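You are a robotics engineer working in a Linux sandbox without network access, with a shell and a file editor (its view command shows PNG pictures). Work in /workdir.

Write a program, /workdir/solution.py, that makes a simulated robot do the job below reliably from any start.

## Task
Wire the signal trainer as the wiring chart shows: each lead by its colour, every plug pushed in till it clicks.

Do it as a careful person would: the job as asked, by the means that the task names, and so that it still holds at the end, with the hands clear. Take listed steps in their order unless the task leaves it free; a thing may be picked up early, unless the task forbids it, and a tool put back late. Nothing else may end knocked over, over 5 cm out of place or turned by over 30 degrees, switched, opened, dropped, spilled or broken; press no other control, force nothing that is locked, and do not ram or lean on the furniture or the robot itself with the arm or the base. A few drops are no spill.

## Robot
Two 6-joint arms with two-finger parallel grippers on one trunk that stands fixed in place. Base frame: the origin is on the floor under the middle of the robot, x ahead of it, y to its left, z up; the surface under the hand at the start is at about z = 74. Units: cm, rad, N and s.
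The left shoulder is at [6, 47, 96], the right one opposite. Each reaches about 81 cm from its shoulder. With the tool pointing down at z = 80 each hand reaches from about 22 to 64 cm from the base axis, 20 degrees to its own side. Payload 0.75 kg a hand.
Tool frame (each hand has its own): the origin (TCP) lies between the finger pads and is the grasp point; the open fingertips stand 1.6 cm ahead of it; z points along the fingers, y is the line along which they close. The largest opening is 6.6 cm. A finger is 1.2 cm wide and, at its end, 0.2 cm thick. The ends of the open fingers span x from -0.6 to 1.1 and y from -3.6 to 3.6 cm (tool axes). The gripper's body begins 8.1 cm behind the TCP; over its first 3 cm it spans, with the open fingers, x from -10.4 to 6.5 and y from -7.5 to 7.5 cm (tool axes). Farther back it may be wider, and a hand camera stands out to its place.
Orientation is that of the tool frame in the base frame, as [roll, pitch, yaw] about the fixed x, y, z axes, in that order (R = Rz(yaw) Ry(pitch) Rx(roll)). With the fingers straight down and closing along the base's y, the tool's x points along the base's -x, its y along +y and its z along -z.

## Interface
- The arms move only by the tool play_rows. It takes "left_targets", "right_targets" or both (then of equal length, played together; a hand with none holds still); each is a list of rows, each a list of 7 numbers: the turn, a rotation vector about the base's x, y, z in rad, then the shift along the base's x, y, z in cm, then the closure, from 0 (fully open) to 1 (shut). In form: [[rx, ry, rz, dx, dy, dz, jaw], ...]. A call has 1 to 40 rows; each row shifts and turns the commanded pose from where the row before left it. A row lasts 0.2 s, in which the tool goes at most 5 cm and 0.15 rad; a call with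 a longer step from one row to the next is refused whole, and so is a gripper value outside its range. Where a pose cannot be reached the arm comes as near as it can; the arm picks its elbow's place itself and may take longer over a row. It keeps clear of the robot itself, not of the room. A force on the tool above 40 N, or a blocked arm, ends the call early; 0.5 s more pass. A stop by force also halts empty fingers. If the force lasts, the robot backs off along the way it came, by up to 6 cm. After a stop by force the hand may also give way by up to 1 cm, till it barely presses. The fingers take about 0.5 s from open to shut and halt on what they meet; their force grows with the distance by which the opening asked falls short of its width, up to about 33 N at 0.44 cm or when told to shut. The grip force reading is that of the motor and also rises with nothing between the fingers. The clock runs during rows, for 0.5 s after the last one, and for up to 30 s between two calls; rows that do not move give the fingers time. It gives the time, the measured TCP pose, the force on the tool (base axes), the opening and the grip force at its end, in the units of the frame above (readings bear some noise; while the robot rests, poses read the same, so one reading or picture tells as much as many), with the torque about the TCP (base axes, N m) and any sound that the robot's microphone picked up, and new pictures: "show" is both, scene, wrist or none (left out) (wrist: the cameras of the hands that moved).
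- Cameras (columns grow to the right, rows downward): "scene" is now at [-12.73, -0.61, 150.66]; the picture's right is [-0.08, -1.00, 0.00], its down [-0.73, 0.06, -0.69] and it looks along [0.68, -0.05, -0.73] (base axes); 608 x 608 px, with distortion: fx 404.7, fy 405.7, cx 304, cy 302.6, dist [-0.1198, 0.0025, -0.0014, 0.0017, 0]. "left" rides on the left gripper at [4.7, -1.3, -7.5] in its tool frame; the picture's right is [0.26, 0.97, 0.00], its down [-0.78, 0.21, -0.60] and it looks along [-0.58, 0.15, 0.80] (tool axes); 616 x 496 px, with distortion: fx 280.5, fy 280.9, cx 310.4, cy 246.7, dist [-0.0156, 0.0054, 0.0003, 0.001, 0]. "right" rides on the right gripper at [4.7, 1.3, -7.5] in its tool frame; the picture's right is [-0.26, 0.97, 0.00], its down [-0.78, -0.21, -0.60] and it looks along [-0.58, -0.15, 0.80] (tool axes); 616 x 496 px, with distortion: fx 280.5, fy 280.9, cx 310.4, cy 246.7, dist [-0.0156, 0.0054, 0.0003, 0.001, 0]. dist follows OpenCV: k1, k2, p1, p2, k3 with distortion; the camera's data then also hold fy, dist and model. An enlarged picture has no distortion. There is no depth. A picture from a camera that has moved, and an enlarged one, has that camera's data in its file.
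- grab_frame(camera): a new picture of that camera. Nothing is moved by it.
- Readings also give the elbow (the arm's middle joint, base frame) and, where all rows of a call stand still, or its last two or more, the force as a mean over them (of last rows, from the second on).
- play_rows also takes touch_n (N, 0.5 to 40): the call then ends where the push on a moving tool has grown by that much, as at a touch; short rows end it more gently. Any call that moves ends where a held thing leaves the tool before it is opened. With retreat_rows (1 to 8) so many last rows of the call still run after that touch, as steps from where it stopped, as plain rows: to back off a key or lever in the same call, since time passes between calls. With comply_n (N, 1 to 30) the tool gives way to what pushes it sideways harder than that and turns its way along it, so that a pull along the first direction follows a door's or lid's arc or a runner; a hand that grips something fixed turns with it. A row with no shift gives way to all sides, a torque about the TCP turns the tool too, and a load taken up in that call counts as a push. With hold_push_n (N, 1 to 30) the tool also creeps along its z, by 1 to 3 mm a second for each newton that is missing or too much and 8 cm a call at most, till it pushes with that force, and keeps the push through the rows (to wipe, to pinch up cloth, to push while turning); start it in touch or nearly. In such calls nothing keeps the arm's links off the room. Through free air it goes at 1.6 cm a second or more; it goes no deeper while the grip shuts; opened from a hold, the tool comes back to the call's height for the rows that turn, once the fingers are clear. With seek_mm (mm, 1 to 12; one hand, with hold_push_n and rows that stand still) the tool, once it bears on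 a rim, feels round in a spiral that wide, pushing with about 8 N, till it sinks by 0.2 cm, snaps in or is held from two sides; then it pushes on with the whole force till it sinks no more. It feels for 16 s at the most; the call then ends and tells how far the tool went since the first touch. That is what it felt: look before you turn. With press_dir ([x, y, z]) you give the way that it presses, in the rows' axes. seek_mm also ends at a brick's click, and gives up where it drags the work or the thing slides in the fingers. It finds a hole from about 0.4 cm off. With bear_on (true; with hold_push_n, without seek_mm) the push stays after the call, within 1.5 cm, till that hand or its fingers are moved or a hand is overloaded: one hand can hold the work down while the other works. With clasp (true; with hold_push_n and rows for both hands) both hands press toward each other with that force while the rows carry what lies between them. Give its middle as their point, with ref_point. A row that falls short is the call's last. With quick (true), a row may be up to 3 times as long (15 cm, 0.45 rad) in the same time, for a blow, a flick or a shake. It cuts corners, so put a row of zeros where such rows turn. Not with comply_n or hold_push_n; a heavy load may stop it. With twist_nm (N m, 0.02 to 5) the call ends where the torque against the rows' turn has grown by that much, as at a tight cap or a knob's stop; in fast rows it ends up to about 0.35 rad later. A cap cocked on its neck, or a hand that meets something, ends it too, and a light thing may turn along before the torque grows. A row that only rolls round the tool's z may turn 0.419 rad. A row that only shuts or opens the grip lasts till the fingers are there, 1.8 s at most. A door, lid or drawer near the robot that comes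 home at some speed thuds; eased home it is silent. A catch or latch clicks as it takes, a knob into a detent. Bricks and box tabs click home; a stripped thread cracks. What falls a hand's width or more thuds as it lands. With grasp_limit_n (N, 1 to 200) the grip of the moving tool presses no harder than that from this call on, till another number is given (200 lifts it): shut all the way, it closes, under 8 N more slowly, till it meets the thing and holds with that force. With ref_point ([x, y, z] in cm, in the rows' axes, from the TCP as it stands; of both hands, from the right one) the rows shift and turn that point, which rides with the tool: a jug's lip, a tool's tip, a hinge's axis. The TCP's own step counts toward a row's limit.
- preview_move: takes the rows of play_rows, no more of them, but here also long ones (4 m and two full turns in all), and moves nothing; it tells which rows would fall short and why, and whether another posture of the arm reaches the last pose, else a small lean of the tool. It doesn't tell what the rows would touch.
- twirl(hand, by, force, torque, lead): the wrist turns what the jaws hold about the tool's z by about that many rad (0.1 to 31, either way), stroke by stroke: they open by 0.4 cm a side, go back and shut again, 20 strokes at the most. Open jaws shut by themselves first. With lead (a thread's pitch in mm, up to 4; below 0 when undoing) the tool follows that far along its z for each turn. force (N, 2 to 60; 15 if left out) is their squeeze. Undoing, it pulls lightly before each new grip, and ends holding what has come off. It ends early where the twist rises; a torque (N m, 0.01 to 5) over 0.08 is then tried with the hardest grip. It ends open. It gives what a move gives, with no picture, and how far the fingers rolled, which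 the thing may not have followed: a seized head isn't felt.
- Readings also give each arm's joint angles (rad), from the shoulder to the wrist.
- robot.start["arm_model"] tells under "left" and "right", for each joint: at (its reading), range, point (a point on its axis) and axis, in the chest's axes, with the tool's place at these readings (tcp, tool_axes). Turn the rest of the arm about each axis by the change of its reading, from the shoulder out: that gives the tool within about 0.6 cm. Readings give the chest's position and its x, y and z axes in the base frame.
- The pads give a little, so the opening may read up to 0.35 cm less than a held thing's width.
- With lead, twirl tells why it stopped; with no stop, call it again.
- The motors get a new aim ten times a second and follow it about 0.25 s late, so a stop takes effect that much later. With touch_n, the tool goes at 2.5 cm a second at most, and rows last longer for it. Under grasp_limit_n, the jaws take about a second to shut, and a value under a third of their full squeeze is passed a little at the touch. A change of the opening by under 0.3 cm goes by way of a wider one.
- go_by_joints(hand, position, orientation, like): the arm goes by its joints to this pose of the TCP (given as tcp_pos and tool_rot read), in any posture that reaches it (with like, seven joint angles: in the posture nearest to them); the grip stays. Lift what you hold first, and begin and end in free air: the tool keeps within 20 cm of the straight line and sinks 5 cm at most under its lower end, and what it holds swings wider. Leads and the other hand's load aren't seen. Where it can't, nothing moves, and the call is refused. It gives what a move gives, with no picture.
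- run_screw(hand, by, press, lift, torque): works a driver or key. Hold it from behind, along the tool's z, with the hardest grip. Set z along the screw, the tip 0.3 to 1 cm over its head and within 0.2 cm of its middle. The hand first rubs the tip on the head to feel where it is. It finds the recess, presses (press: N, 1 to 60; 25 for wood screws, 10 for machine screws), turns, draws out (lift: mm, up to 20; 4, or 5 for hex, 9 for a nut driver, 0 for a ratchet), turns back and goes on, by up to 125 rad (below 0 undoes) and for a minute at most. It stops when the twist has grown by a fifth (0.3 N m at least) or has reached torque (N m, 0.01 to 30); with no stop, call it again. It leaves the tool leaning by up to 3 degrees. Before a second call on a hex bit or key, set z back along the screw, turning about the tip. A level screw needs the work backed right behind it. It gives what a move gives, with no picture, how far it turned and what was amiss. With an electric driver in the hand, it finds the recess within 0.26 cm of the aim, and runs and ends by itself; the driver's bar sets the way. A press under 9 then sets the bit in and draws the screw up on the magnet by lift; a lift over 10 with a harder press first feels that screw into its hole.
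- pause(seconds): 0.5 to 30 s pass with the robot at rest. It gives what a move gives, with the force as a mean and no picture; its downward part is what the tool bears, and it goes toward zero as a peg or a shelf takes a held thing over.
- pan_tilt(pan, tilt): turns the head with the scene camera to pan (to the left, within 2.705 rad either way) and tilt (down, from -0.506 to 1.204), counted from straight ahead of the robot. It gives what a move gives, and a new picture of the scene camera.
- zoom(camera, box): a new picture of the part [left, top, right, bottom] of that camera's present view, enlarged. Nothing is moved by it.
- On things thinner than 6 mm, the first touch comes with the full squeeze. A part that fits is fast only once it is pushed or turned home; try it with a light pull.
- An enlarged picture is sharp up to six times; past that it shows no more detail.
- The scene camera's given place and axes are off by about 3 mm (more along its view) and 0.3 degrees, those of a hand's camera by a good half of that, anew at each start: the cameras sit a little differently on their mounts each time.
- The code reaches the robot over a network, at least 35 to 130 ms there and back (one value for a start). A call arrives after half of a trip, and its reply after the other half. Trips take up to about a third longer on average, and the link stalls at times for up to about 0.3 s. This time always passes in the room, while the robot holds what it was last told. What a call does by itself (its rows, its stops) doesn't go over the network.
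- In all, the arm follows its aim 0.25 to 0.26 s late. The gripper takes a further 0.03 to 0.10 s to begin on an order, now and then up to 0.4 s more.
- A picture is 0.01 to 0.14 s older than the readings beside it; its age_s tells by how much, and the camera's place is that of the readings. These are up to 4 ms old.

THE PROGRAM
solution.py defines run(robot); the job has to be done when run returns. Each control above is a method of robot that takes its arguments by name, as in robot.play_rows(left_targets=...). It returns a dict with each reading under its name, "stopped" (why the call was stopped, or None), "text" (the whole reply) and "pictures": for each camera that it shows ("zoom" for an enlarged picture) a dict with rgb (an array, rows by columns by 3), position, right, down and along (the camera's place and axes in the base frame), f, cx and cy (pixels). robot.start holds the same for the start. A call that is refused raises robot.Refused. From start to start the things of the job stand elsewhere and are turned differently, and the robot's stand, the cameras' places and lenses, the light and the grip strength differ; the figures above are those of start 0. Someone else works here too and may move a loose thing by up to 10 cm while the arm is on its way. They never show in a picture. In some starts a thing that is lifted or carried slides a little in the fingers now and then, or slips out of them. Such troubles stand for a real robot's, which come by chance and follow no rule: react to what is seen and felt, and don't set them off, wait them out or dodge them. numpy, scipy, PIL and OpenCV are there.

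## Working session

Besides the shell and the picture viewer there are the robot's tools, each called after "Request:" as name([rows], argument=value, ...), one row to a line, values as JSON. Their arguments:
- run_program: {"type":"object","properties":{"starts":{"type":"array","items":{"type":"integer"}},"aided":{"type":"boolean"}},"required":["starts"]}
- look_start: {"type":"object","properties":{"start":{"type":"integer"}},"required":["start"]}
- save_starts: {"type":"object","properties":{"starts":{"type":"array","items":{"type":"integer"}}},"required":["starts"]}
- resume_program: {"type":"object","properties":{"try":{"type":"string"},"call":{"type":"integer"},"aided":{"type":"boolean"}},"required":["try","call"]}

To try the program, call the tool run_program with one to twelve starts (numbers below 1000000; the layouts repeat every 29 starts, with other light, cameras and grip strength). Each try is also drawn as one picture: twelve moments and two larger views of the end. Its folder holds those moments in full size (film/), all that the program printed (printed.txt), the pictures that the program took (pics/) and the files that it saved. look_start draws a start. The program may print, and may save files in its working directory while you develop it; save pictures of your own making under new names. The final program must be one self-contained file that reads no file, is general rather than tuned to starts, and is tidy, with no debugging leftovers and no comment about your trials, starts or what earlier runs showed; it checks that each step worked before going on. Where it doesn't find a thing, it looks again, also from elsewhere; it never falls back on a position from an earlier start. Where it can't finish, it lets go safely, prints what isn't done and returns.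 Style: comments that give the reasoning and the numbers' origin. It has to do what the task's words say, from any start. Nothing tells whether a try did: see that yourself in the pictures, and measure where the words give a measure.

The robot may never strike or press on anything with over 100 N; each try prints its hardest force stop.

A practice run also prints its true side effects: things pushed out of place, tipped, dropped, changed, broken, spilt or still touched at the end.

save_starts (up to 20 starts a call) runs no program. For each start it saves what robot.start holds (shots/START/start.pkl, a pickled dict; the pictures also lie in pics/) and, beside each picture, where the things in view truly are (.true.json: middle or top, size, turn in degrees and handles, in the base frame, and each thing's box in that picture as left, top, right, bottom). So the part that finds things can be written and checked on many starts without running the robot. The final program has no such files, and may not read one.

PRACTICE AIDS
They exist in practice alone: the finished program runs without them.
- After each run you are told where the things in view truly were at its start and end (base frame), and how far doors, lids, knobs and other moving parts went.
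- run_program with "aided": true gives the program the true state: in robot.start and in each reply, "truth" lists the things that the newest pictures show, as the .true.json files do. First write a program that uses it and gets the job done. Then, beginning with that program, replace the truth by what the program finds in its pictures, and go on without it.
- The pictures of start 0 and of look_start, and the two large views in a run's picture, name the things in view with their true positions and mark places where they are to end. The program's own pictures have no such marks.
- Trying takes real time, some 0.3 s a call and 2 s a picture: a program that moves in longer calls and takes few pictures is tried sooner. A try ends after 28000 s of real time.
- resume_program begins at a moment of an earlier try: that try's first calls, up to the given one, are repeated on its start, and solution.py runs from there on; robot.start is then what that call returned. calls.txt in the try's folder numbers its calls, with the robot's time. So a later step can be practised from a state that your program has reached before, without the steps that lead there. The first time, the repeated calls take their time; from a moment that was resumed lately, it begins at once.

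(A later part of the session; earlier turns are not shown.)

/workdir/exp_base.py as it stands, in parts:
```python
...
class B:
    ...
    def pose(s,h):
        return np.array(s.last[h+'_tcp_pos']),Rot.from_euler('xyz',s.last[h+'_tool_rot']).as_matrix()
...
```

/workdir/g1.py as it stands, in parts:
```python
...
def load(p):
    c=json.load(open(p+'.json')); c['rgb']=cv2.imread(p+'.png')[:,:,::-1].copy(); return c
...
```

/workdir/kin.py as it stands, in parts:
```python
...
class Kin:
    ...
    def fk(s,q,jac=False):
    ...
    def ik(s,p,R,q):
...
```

```bash
cd /workdir; cat > fr2.py <<'EOF'
from kin import *
import sys,cv2
for run in sys.argv[1:]:
  log=pickle.load(open(f'runs/{run}/log.pkl','rb')); st=log[0][2]
  for h in ('left','right'):
    K=Kin(st,h)
    pc=np.array(st[h+'_tcp_pos']); Rc=Rot.from_euler('xyz',st[h+'_tool_rot']).as_matrix()
    D=[]
    for n,k,r in log:
        if h+'_targets' not in k: continue
        for row in k[h+'_targets']:
            pc=pc+row[3:6]; Rc=Rot.from_rotvec(row[:3]).as_matrix()@Rc
        q=np.array(r[h+'_joint angles'])[J]
        pm=np.array(r[h+'_tcp_pos']); Rm=Rot.from_euler('xyz',r[h+'_tool_rot']).as_matrix()
        qc=K.ik(pc,Rc,q); qm=K.ik(pm,Rm,q); Jm=K.fk(q,True)[2]
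        tau=Jm[:3].T@np.array(r[h+'_ft_force'])/100+Jm[3:].T@np.array(r[h+'_wrist_torque'])
        D.append(np.r_[qc,qm,q,tau,pm-pc])
    D=np.array(D)[1:]
    qc,qm,q,tau=D[:,:6],D[:,6:12],D[:,12:18],D[:,18:24]
    print(run,h,'q',q[0])
    im=np.full((900,1800,3),255,np.uint8)
    dq=np.diff(qm,axis=0)*1000; e=(qc-qm)*1000
    for j in range(6):
        up=dq[:,j]>2; dn=dq[:,j]<-2
        print('  j',j,'n',up.sum(),dn.sum(),'e up %.1f+-%.1f dn %.1f+-%.1f'%(e[1:][up,j].mean(),e[1:][up,j].std(),e[1:][dn,j].mean(),e[1:][dn,j].std()),'tau up %.2f+-%.2f dn %.2f+-%.2f'%(tau[1:][up,j].mean(),tau[1:][up,j].std(),tau[1:][dn,j].mean(),tau[1:][dn,j].std()),'corr %.2f'%np.corrcoef(e[:,j],tau[:,j])[0,1])
        o=np.array([j*300+150,150]); x=e[1:,j]-e[:,j].mean(); y=tau[1:,j]
        for a,b_,u,d in zip(x/abs(x).max()*140,y/abs(y).max()*140,up,dn): cv2.circle(im,(int(o[0]+a),int(o[1]-b_)),2,(0,0,255) if u else (255,0,0) if d else (0,160,0),-1)
        o=np.array([j%3*600,j//3*300+450])
        for a,col in ((qc,(255,0,0)),(qm,(0,0,255))):
            v=(a[:60,j]-a[:60,j].mean())*1000; s=140/max(abs((qc[:60,j]-qc[:60,j].mean())*1000).max(),15)
            P=(np.c_[np.arange(60)*9.7,-v*s]+o).astype(np.int32); cv2.polylines(im,[P],False,col,1,cv2.LINE_AA)
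            for p in P: cv2.circle(im,tuple(map(int,p)),2,col,-1)
        cv2.line(im,(int(o[0])+590,int(o[1])),(int(o[0])+590,int(o[1]-10*s)),(0,0,0),2)
    cv2.imwrite(f'/tmp/fr_{h}.png',im)
EOF
python3 fr2.py 008_start2 008_start3
```

```text
008_start2 left q [ 0.606  0.494  1.728 -0.216  0.712  0.745]
  j 0 n 16 15 e up 4.9+-1.2 dn 0.8+-1.2 tau up -0.16+-0.38 dn 0.19+-0.36 corr -0.35
  j 1 n 21 22 e up 17.7+-4.0 dn -10.1+-1.3 tau up -0.84+-0.76 dn 1.89+-0.84 corr -0.81
  j 2 n 31 27 e up -16.5+-2.7 dn -26.5+-3.8 tau up -1.67+-0.80 dn 1.23+-1.14 corr -0.82
  j 3 n 41 40 e up -7.4+-4.6 dn -9.2+-4.0 tau up -0.08+-0.11 dn 0.03+-0.12 corr -0.37
  j 4 n 36 32 e up 12.8+-3.7 dn 11.9+-2.9 tau up -0.05+-1.05 dn -0.40+-0.97 corr -0.13
  j 5 n 45 47 e up 9.9+-4.6 dn 10.0+-5.0 tau up 0.00+-0.06 dn 0.00+-0.07 corr -0.11
008_start2 right q [0.77  0.66  1.527 0.063 0.382 0.792]
  j 0 n 17 19 e up 0.7+-1.8 dn -4.1+-1.0 tau up -0.24+-0.32 dn 0.16+-0.43 corr -0.22
  j 1 n 11 12 e up 12.9+-1.6 dn -17.3+-6.5 tau up -0.57+-0.80 dn 2.30+-1.06 corr -0.82
  j 2 n 23 28 e up -12.7+-4.4 dn -24.2+-4.2 tau up -1.77+-1.24 dn 1.92+-1.17 corr -0.85
  j 3 n 41 50 e up 0.9+-6.8 dn 1.1+-7.4 tau up -0.06+-0.06 dn 0.03+-0.06 corr -0.19
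  j 4 n 36 32 e up 11.7+-3.7 dn 11.1+-3.2 tau up 0.19+-1.07 dn 0.05+-0.91 corr -0.09
  j 5 n 51 48 e up -5.1+-6.7 dn -2.4+-7.1 tau up 0.01+-0.09 dn -0.02+-0.08 corr -0.19
008_start3 left q [ 0.609  0.499  1.719 -0.213  0.719  0.754]
  j 0 n 19 17 e up 3.8+-1.7 dn -1.1+-3.1 tau up -0.10+-0.28 dn 0.25+-0.33 corr -0.37
  j 1 n 20 23 e up 15.8+-4.4 dn -10.4+-3.0 tau up -0.88+-0.88 dn 1.70+-0.89 corr -0.78
  j 2 n 38 30 e up -11.6+-2.9 dn -17.6+-4.6 tau up -1.88+-0.91 dn 1.68+-1.06 corr -0.62
  j 3 n 45 46 e up -7.4+-4.0 dn -11.1+-3.6 tau up -0.06+-0.13 dn 0.09+-0.13 corr -0.39
  j 4 n 38 37 e up 6.5+-4.7 dn 6.9+-3.8 tau up -0.06+-1.12 dn -0.52+-1.07 corr -0.33
  j 5 n 45 41 e up 10.6+-5.0 dn 10.6+-5.6 tau up 0.00+-0.08 dn -0.01+-0.07 corr -0.04
008_start3 right q [0.761 0.658 1.539 0.073 0.384 0.777]
  j 0 n 14 16 e up 1.4+-2.3 dn -4.1+-2.0 tau up -0.36+-0.27 dn 0.06+-0.37 corr -0.28
  j 1 n 11 12 e up 8.3+-6.9 dn -22.0+-3.1 tau up -0.97+-1.08 dn 2.40+-0.85 corr -0.81
  j 2 n 24 28 e up -11.9+-6.3 dn -22.3+-5.1 tau up -1.54+-1.23 dn 1.95+-0.89 corr -0.73
  j 3 n 47 48 e up 7.2+-7.2 dn 11.0+-6.4 tau up -0.01+-0.07 dn 0.03+-0.08 corr 0.09
  j 4 n 33 30 e up 13.5+-4.2 dn 11.8+-3.9 tau up -0.07+-0.89 dn 0.03+-0.85 corr 0.02
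  j 5 n 54 45 e up -13.0+-7.5 dn -8.8+-8.6 tau up 0.02+-0.08 dn 0.01+-0.08 corr -0.25
```

View /tmp/fr_left.png

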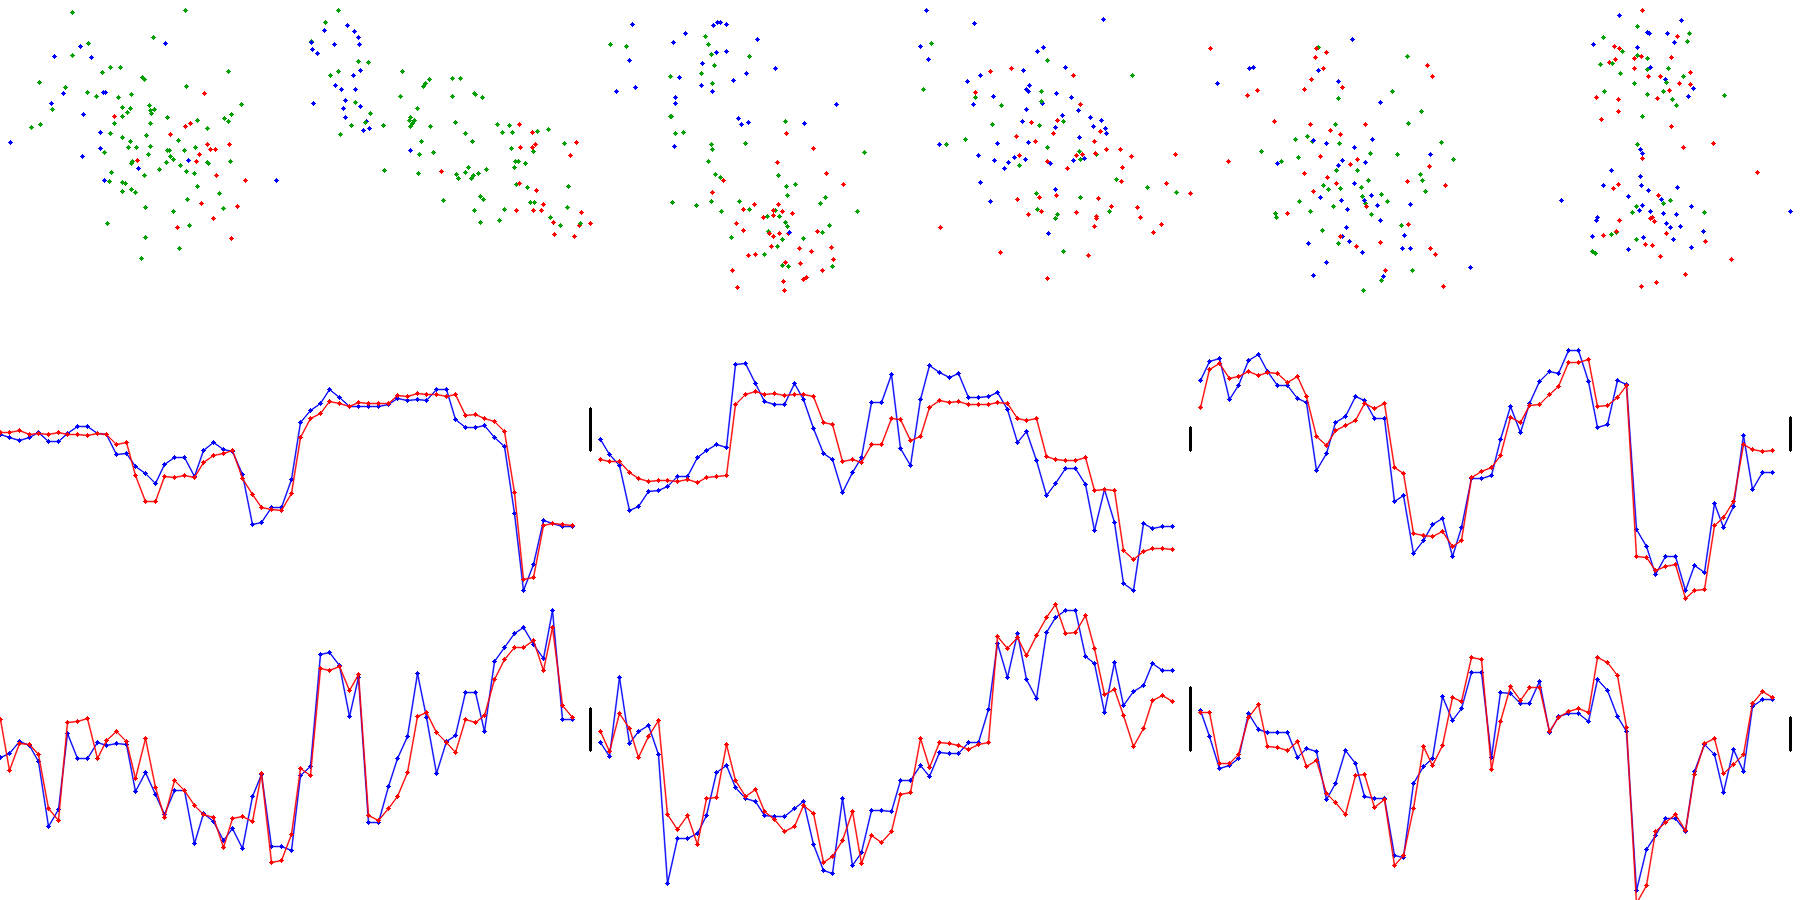

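```bash
cd /workdir; cat > fr3.py <<'EOF'
from kin import *
import sys
from scipy.optimize import minimize
for run in sys.argv[1:]:
  log=pickle.load(open(f'runs/{run}/log.pkl','rb')); st=log[0][2]
  for h in ('left','right'):
    K=Kin(st,h); D=[]
    for n,k,r in log:
        if h+'_targets' not in k: continue
        row=np.sum(k[h+'_targets'],0)
        q=np.array(r[h+'_joint angles'])[J]
        pm=np.array(r[h+'_tcp_pos']); Rm=Rot.from_euler('xyz',r[h+'_tool_rot'])
        D.append((np.r_[row[3:6],row[:3]],pm,Rm,K.fk(q,True)[2]))
    D=D[-45:] if run<'008' else D
    def sim(dl,show=False):
        dl=np.r_[dl,0,0,0]*1e-3; s=np.zeros(6); E=[];E0=[]
        for a,b in zip(D[:-1],D[1:]):
            Jm=b[3]; dc=np.linalg.solve(Jm,b[0]); dm=np.r_[b[1]-a[1],(b[2]*a[2].inv()).as_rotvec()]
            s1=np.clip(s+dc,-dl,dl); pred=Jm@(dc-(s1-s))
            E.append((dm-pred)[:3]); E0.append((dm-b[0])[:3])
            s=s1
        E=np.array(E)[4:]
        if show: print(run,h,dl[:3]*1000,'resid mm',E.std(0)*10,'plain',np.std(E0,0)*10)
        return (E**2).mean()
    o=minimize(sim,[2.5,14,5],method='Nelder-Mead',options=dict(xatol=0.2,fatol=1e-5)); sim(o.x,True); sim([2.5,14,5],True)
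EOF
python3 fr3.py 008_start2 008_start3 007_start1 007_start4
```

```text
008_start2 left [ 3.206 14.053  5.989] resid mm [0.848 0.675 0.776] plain [2.225 1.81  4.911]
008_start2 left [ 2.5 14.   5. ] resid mm [0.857 0.77  0.827] plain [2.225 1.81  4.911]
008_start2 right [ 2.722 15.311  5.892] resid mm [0.829 0.836 1.014] plain [1.965 2.019 5.354]
008_start2 right [ 2.5 14.   5. ] resid mm [0.874 0.835 1.098] plain [1.965 2.019 5.354]
008_start3 left [ 2.932 13.321  5.595] resid mm [0.983 0.888 0.899] plain [2.113 1.689 4.863]
008_start3 left [ 2.5 14.   5. ] resid mm [0.994 0.905 0.933] plain [2.113 1.689 4.863]
008_start3 right [ 3.289 15.867  5.79 ] resid mm [0.929 0.789 1.129] plain [1.966 1.96  5.313]
008_start3 right [ 2.5 14.   5. ] resid mm [0.968 0.824 1.274] plain [1.966 1.96  5.313]
007_start1 left [ 3.268 12.26   6.388] resid mm [0.714 0.817 0.904] plain [1.54  1.28  2.838]
007_start1 left [ 2.5 14.   5. ] resid mm [0.836 0.84  1.058] plain [1.54  1.28  2.838]
007_start1 right [ 2.665 22.896  5.792] resid mm [0.689 0.936 0.491] plain [1.771 1.378 2.712]
007_start1 right [ 2.5 14.   5. ] resid mm [0.718 0.937 0.689] plain [1.771 1.378 2.712]
007_start4 left [ 2.564 11.247  6.825] resid mm [0.744 0.724 0.838] plain [1.479 1.531 2.605]
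007_start4 left [ 2.5 14.   5. ] resid mm [0.866 0.807 1.168] plain [1.479 1.531 2.605]
007_start4 right [ 2.239 12.286  6.462] resid mm [0.926 0.864 0.885] plain [1.71  1.361 2.424]
007_start4 right [ 2.5 14.   5. ] resid mm [1.013 0.918 1.021] plain [1.71  1.361 2.424]
```

```bash
cd /workdir; mkdir -p src; cat > src/a_geom.py <<'EOF'
"""Wire the signal trainer as its chart shows.

The head camera finds the sockets, reads the chart and finds the plugs.  The arms' readings are
off by up to 2 cm and 6 degrees, so a hand's own camera steers every grasp and every insertion.
Lengths are in cm, angles in rad unless a name or comment says degrees.
"""
import itertools

import cv2
import numpy as np
from scipy.ndimage import map_coordinates
from scipy.optimize import linear_sum_assignment
from scipy.spatial.transform import Rotation

BENCH = 74.0                 # height of the bench, from the job sheet
UP = np.array([0.0, 0.0, 1.0])

# A plug, measured in enlarged pictures.  Its frame has the origin in the middle of the body and
# x along the pin; the body is a square bar with rounded edges, the lead leaves through a cone.
BODY_HALF, BODY_SIDE, BODY_ROUND = 1.7, 0.65, 0.2
PIN_TIP, PIN_RADIUS = 3.1, 0.2
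CONE_END, CONE_WIDE, CONE_NARROW = -2.7, 0.42, 0.28
LEAD_RADIUS = 0.2
LEAD_SPAN = 45.0             # from plug middle to plug middle with the lead pulled straight
LYING = BENCH + BODY_SIDE    # height of a lying plug's axis

# A socket is a dark disc with a bright ring round its hole, on an upright face of the trainer.
SOCKET_HEIGHT = BENCH + 3.25
DISC_RADIUS, RING_RADIUS = 0.9, 0.29
TRAINER_TOP = BENCH + 6.3


# ---------------------------------------------------------------- geometry

def unit(v):
    return np.asarray(v, float) / np.linalg.norm(v)


def turn(rotvec):
    return Rotation.from_rotvec(rotvec).as_matrix()


def turn_between(start, end):
    """Rotation vector, about the base's axes, that takes one orientation into another."""
    return Rotation.from_matrix(end @ start.T).as_rotvec()


class Pose:
    """A frame: its origin p and its axes as the columns of R."""

    def __init__(self, p, R):
        self.p, self.R = np.array(p, float), np.array(R, float)

    def __matmul__(self, other):
        return Pose(self.p + self.R @ other.p, self.R @ other.R)

    def inverse(self):
        return Pose(-self.R.T @ self.p, self.R.T)

    def out(self, points):
        """Points of this frame, in the outer frame."""
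        return np.asarray(points, float) @ self.R.T + self.p

    def into(self, points):
        return (np.asarray(points, float) - self.p) @ self.R

    def shifted(self, shift):
        return Pose(self.p + shift, self.R)

    def nudged(self, step):
        """Shifted by step[:3] and turned by step[3:], both in its own axes."""
        return self @ Pose(step[:3], turn(step[3:]))

    def step_to(self, other):
        """The step with which nudged gives the other pose."""
        return np.r_[self.into(other.p), Rotation.from_matrix(self.R.T @ other.R).as_rotvec()]

    def heading(self):
        return np.arctan2(self.R[1, 0], self.R[0, 0])


def level_pose(x, y, z, heading):
    return Pose([x, y, z], turn(UP * heading))


class Picture:
    """One picture with its camera.  The camera's frame has x right, y down and z ahead."""

    def __init__(self, data):
        self.rgb = np.ascontiguousarray(data["rgb"], dtype=np.uint8)
        self.height, self.width = self.rgb.shape[:2]
        axes = np.array([data["right"], data["down"], data["along"]], float).T
        self.pose = Pose(data["position"], Rotation.from_matrix(axes).as_matrix())
        self.focal = np.array([data["f"], data.get("fy", data["f"])], float)
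        self.centre = np.array([data["cx"], data["cy"]], float)
        self.dist = np.array(data.get("dist", np.zeros(5)), float)

    def project(self, points):
        local = self.pose.into(points)
        depth = np.maximum(local[..., 2], 1e-3)
        # The lens model folds back far outside the picture, so such points are kept at its rim.
        x, y = np.clip(local[..., 0] / depth, -1.5, 1.5), np.clip(local[..., 1] / depth, -1.5, 1.5)
        k1, k2, p1, p2, k3 = self.dist
        r2 = x * x + y * y
        radial = 1 + r2 * (k1 + r2 * (k2 + r2 * k3))
        u = x * radial + 2 * p1 * x * y + p2 * (r2 + 2 * x * x)
        v = y * radial + p1 * (r2 + 2 * y * y) + 2 * p2 * x * y
        return np.stack([u, v], -1) * self.focal + self.centre

    def on_level(self, pixels, z):
        """Where the rays through these pixels meet the level z."""
        flat = ((np.asarray(pixels, float) - self.centre) / self.focal).reshape(-1, 1, 2)
        flat = cv2.undistortPoints(flat, np.eye(3), self.dist).reshape(-1, 2)
        rays = np.c_[flat, np.ones(len(flat))] @ self.pose.R.T
        return self.pose.p + rays * ((z - self.pose.p[2]) / rays[:, 2])[:, None]

    def shows(self, pixels, margin=1):
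        u, v = pixels[..., 0], pixels[..., 1]
        return (u >= margin) & (v >= margin) & (u < self.width - 1 - margin) & (v < self.height - 1 - margin)

    def sample(self, points):
        """The colours at a grid of points in space, and which of them are in view."""
        pixels = self.project(points).astype(np.float32)
        return cv2.remap(self.rgb, pixels, None, cv2.INTER_LINEAR), self.shows(pixels)

    def box_round(self, points, least):
        """A zoom box round these points, at least so many pixels wide and high."""
        pixels = self.project(points)
        return self.box(pixels.min(0), pixels.max(0), least)

    def box(self, low, high, least):
        size = np.array([self.width, self.height])
        half = np.minimum(np.maximum(high - low, least), size) / 2
        middle = np.clip((low + high) / 2, half, size - half)
        return [int(round(v)) for v in (*(middle - half), *(middle + half))]


def grey(rgb):
    return rgb.astype(np.float32) @ np.float32([0.3, 0.5, 0.2])


def ramp(value, low, high):
    return np.clip((value - low) / (high - low), 0, 1)


def round_kernel(diameter):
    size = int(round(diameter)) | 1
    return cv2.getStructuringElement(cv2.MORPH_ELLIPSE, (size, size))
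EOF
cat > col.py <<'EOF'
import sys; sys.path.insert(0,'src')
from a_geom import *
import pickle,json
np.set_printoptions(precision=2,suppress=True,linewidth=200)
S={}
for i in range(29):
    st=pickle.load(open(f'shots/{i}/start.pkl','rb'))
    for c in ('scene',):
        P=Picture(st['pictures'][c])
        T=json.load(open(f'shots/{i}/pics/000_{c}.true.json'))['things']
        g=np.stack(np.meshgrid(np.arange(24,52,1.),np.arange(-25,25,1.),[74.]),-1)[:,:,0]
        S.setdefault('bench',[]).append(np.median(P.sample(g)[0].reshape(-1,3),0))
        for t in T:
            if 'plug' in t['name']:
                l,tp,r,b=t['box']; S.setdefault(t['name'],[]).append(np.median(P.rgb[(tp+b)//2-1:(tp+b)//2+2,(l+r)//2-2:(l+r)//2+3].reshape(-1,3),0))
for k,v in S.items():
    v=np.array(v); hsv=cv2.cvtColor((v/255).astype(np.float32)[None],cv2.COLOR_RGB2HSV)[0]
    hsv[:,0]=(hsv[:,0]+30)%360-30
    print(k,np.percentile(hsv,[0,10,50,90,100],axis=0).T.tolist().__repr__()[:0],np.percentile(hsv,[0,10,50,90,100],axis=0).T.ravel())
EOF
python3 col.py
```

```text
bench  [116.   120.   141.18 157.76 168.     0.16   0.17   0.21   0.25   0.27   0.27   0.3    0.32   0.37   0.42]
yellow plug  [39.59 41.05 44.22 47.2  48.75  0.68  0.76  0.84  0.91  0.93  0.32  0.39  0.52  0.62  0.74]
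black plug  [-30.     0.    45.   240.   300.     0.     0.03   0.08   0.17   0.29   0.03   0.08   0.11   0.15   0.18]
red plug  [0.   1.3  2.31 3.34 3.83 0.66 0.71 0.77 0.81 0.83 0.35 0.41 0.5  0.61 0.65]
green plug  [125.56 128.26 131.67 136.09 138.82   0.56   0.59   0.63   0.67   0.71   0.23   0.29   0.36   0.44   0.49]
blue plug  [221.09 221.87 222.96 224.24 224.65   0.68   0.69   0.73   0.78   0.81   0.33   0.36   0.45   0.56   0.61]
```

```bash
cd /workdir && ls && cat src/a_geom.py && cat kin.py && cat exp_base.py && cat mont.py
```

```text
bl.py
col.py
exp_base.py
fr.py
fr2.py
fr3.py
g1.py
kin.py
mont.py
pics
runs
shots
solution.py
src
start0
"""Wire the signal trainer as its chart shows.

The head camera finds the sockets, reads the chart and finds the plugs.  The arms' readings are
off by up to 2 cm and 6 degrees, so a hand's own camera steers every grasp and every insertion.
Lengths are in cm, angles in rad unless a name or comment says degrees.
"""
import itertools

import cv2
import numpy as np
from scipy.ndimage import map_coordinates
from scipy.optimize import linear_sum_assignment
from scipy.spatial.transform import Rotation

BENCH = 74.0                 # height of the bench, from the job sheet
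UP = np.array([0.0, 0.0, 1.0])

# A plug, measured in enlarged pictures.  Its frame has the origin in the middle of the body and
# x along the pin; the body is a square bar with rounded edges, the lead leaves through a cone.
BODY_HALF, BODY_SIDE, BODY_ROUND = 1.7, 0.65, 0.2
PIN_TIP, PIN_RADIUS = 3.1, 0.2
CONE_END, CONE_WIDE, CONE_NARROW = -2.7, 0.42, 0.28
LEAD_RADIUS = 0.2
LEAD_SPAN = 45.0             # from plug middle to plug middle with the lead pulled straight
LYING = BENCH + BODY_SIDE    # height of a lying plug's axis

# A socket is a dark disc with a bright ring round its hole, on an upright face of the trainer.
SOCKET_HEIGHT = BENCH + 3.25
DISC_RADIUS, RING_RADIUS = 0.9, 0.29
TRAINER_TOP = BENCH + 6.3


# ---------------------------------------------------------------- geometry

def unit(v):
    return np.asarray(v, float) / np.linalg.norm(v)


def turn(rotvec):
    return Rotation.from_rotvec(rotvec).as_matrix()


def turn_between(start, end):
    """Rotation vector, about the base's axes, that takes one orientation into another."""
    return Rotation.from_matrix(end @ start.T).as_rotvec()


class Pose:
    """A frame: its origin p and its axes as the columns of R."""

    def __init__(self, p, R):
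        self.p, self.R = np.array(p, float), np.array(R, float)

    def __matmul__(self, other):
        return Pose(self.p + self.R @ other.p, self.R @ other.R)

    def inverse(self):
        return Pose(-self.R.T @ self.p, self.R.T)

    def out(self, points):
        """Points of this frame, in the outer frame."""
        return np.asarray(points, float) @ self.R.T + self.p

    def into(self, points):
        return (np.asarray(points, float) - self.p) @ self.R

    def shifted(self, shift):
        return Pose(self.p + shift, self.R)

    def nudged(self, step):
        """Shifted by step[:3] and turned by step[3:], both in its own axes."""
        return self @ Pose(step[:3], turn(step[3:]))

    def step_to(self, other):
        """The step with which nudged gives the other pose."""
        return np.r_[self.into(other.p), Rotation.from_matrix(self.R.T @ other.R).as_rotvec()]

    def heading(self):
        return np.arctan2(self.R[1, 0], self.R[0, 0])


def level_pose(x, y, z, heading):
    return Pose([x, y, z], turn(UP * heading))


class Picture:
    """One picture with its camera.  The camera's frame has x right, y down and z ahead."""

    def __init__(self, data):
        self.rgb = np.ascontiguousarray(data["rgb"], dtype=np.uint8)
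        self.height, self.width = self.rgb.shape[:2]
        axes = np.array([data["right"], data["down"], data["along"]], float).T
        self.pose = Pose(data["position"], Rotation.from_matrix(axes).as_matrix())
        self.focal = np.array([data["f"], data.get("fy", data["f"])], float)
        self.centre = np.array([data["cx"], data["cy"]], float)
        self.dist = np.array(data.get("dist", np.zeros(5)), float)

    def project(self, points):
        local = self.pose.into(points)
        depth = np.maximum(local[..., 2], 1e-3)
        # The lens model folds back far outside the picture, so such points are kept at its rim.
        x, y = np.clip(local[..., 0] / depth, -1.5, 1.5), np.clip(local[..., 1] / depth, -1.5, 1.5)
        k1, k2, p1, p2, k3 = self.dist
        r2 = x * x + y * y
        radial = 1 + r2 * (k1 + r2 * (k2 + r2 * k3))
        u = x * radial + 2 * p1 * x * y + p2 * (r2 + 2 * x * x)
        v = y * radial + p1 * (r2 + 2 * y * y) + 2 * p2 * x * y
        return np.stack([u, v], -1) * self.focal + self.centre

    def on_level(self, pixels, z):
        """Where the rays through these pixels meet the level z."""
        flat = ((np.asarray(pixels, float) - self.centre) / self.focal).reshape(-1, 1, 2)
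        flat = cv2.undistortPoints(flat, np.eye(3), self.dist).reshape(-1, 2)
        rays = np.c_[flat, np.ones(len(flat))] @ self.pose.R.T
        return self.pose.p + rays * ((z - self.pose.p[2]) / rays[:, 2])[:, None]

    def shows(self, pixels, margin=1):
        u, v = pixels[..., 0], pixels[..., 1]
        return (u >= margin) & (v >= margin) & (u < self.width - 1 - margin) & (v < self.height - 1 - margin)

    def sample(self, points):
        """The colours at a grid of points in space, and which of them are in view."""
        pixels = self.project(points).astype(np.float32)
        return cv2.remap(self.rgb, pixels, None, cv2.INTER_LINEAR), self.shows(pixels)

    def box_round(self, points, least):
        """A zoom box round these points, at least so many pixels wide and high."""
        pixels = self.project(points)
        return self.box(pixels.min(0), pixels.max(0), least)

    def box(self, low, high, least):
        size = np.array([self.width, self.height])
        half = np.minimum(np.maximum(high - low, least), size) / 2
        middle = np.clip((low + high) / 2, half, size - half)
        return [int(round(v)) for v in (*(middle - half), *(middle + half))]


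def grey(rgb):
    return rgb.astype(np.float32) @ np.float32([0.3, 0.5, 0.2])


def ramp(value, low, high):
    return np.clip((value - low) / (high - low), 0, 1)


def round_kernel(diameter):
    size = int(round(diameter)) | 1
    return cv2.getStructuringElement(cv2.MORPH_ELLIPSE, (size, size))
import numpy as np,pickle
from scipy.spatial.transform import Rotation as Rot
np.set_printoptions(precision=3,suppress=True,linewidth=200)
J=[0,1,3,4,5,6]
class Kin:
    def __init__(s,start,h):
        m=start['arm_model'][h]
        s.q0=np.array(m['at'])[J]; s.pt=np.array(m['point'])[J]+start['chest position']; s.ax=np.array(m['axis'])[J]
        s.ax/=np.linalg.norm(s.ax,axis=1)[:,None]
        s.p0=np.array(m['tcp'])+start['chest position']; s.R0=np.array(m['tool_axes']).T
        s.rng=np.array(m['range'])[J]
    def fk(s,q,jac=False):
        R=np.eye(3); t=np.zeros(3); A=[];P=[]
        for i in range(6):
            A.append(R@s.ax[i]); P.append(R@s.pt[i]+t)
            Ri=Rot.from_rotvec(s.ax[i]*(q[i]-s.q0[i])).as_matrix()
            t=t+R@(s.pt[i]-Ri@s.pt[i]); R=R@Ri
        p=R@s.p0+t; Rt=R@s.R0
        if not jac: return p,Rt
        A=np.array(A);P=np.array(P)
        return p,Rt,np.vstack([np.cross(A,p-P).T,A.T])
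    def ik(s,p,R,q):
        q=np.array(q,float)
        for i in range(50):
            p1,R1,Jm=s.fk(q,True)
            e=np.r_[p-p1,20*Rot.from_matrix(R@R1.T).as_rotvec()]
            Jm[3:]*=20
            d=np.linalg.solve(Jm.T@Jm+0.01*np.eye(6),Jm.T@e)
            q+=d*min(1,0.3/max(abs(d).max(),1e-9))
            if abs(d).max()<1e-6: break
        return q
if __name__=='__main__':
    st=pickle.load(open('shots/0/start.pkl','rb'))
    K=Kin(st,'left')
    log=pickle.load(open('runs/004_start0/log.pkl','rb'))
    pc=np.array(st['left_tcp_pos']); Rc=Rot.from_euler('xyz',st['left_tool_rot']).as_matrix()
    for n,k,r in log:
        if 'left_targets' not in k: continue
        for row in k['left_targets']:
            pc=pc+row[3:6]; Rc=Rot.from_rotvec(row[:3]).as_matrix()@Rc
        q=np.array(r['left_joint angles'])[J]
        p,R=K.fk(q); pm=np.array(r['left_tcp_pos']); Rm=Rot.from_euler('xyz',r['left_tool_rot']).as_matrix()
        qc=K.ik(pc,Rc,q); qm=K.ik(pm,Rm,q)
        print(pc,pm-pc,'fk err',p-pm,'q',q,'qc-qm',(qc-qm)*1000)
    for s in (1,2,3):
        st=pickle.load(open(f'shots/{s}/start.pkl','rb'))
        for h in ('left','right'):
            K=Kin(st,h); p,R,Jm=K.fk(np.zeros(6),True); print(s,h,p,st['chest position'],st['chest axes'], np.linalg.norm(np.diff(K.pt,axis=0),axis=1)); print(Jm[3:].T.round(2).tolist())
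import numpy as np, pickle, time
from scipy.spatial.transform import Rotation as Rot
np.set_printoptions(precision=3,suppress=True,linewidth=200)
class B:
    def __init__(s,robot):
        s.r=robot; s.last=robot.start; s.jaw={'left':0,'right':0}; s.log=[('start',{},robot.start)]
    def call(s,name,**k):
        r=getattr(s.r,name)(**k)
        if 'left_tcp_pos' in r: s.last=r
        s.log.append((name,k,r))
        return r
    def pose(s,h):
        return np.array(s.last[h+'_tcp_pos']),Rot.from_euler('xyz',s.last[h+'_tool_rot']).as_matrix()
    def rows(s,h,rows,**k):
        r=s.call('play_rows',**{h+'_targets':[list(map(float,x)) for x in rows]},**k)
        print(len(s.log)-1,h,r['time_s'],r[h+'_tcp_pos'],r[h+'_tool_rot'],r[h+'_ft_force'],r[h+'_opening'],r[h+'_gripper_force'],r['stopped'],{a:r[a] for a in r if not a.startswith(('left','right','chest','head','pictures','truth','text','time','stopped'))})
        return r
    def goto(s,h,p,R,jaw=None,step=3,**k):
        if jaw is not None: s.jaw[h]=jaw
        p0,R0=s.pose(h); d=np.array(p)-p0; w=Rot.from_matrix(R@R0.T).as_rotvec()
        n=int(max(1,np.ceil(np.linalg.norm(d)/step),np.ceil(np.linalg.norm(w)/0.14)))
        return s.rows(h,[[*(w/n),*(d/n),s.jaw[h]]]*n,**k)
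    def zoom(s,c,box): return s.call('zoom',camera=c,box=box)
    def save(s): pickle.dump(s.log,open('log.pkl','wb'))
def ori(yaw,pitch=0,roll=0):
    d=np.radians
    return (Rot.from_euler('z',d(yaw))*Rot.from_euler('x',d(-roll))*Rot.from_euler('y',d(-pitch))).as_matrix()@np.diag([-1.,1,-1])
import sys,cv2,numpy as np
def mont(fs,out,cols=3,w=616,labels=None):
    ims=[]
    for k,f in enumerate(fs):
        im=cv2.imread(f) if isinstance(f,str) else f
        s=w/im.shape[1]; im=cv2.resize(im,None,fx=s,fy=s,interpolation=cv2.INTER_AREA if s<1 else cv2.INTER_CUBIC)
        lab=labels[k] if labels else (f.split('/')[-1] if isinstance(f,str) else str(k))
        cv2.putText(im,lab,(4,16),0,0.5,(0,255,255),1)
        ims.append(im)
    rows=[]
    for i in range(0,len(ims),cols):
        r=ims[i:i+cols]; H=max(x.shape[0] for x in r)
        o=np.zeros((H,w*cols,3),np.uint8)
        for j,x in enumerate(r): o[:x.shape[0],j*w:j*w+x.shape[1]]=x[:,:w]
        rows.append(o)
    cv2.imwrite(out,np.vstack(rows))
if __name__=='__main__':
    mont(sys.argv[3:],'/tmp/a.png',int(sys.argv[1]),int(sys.argv[2]))
```

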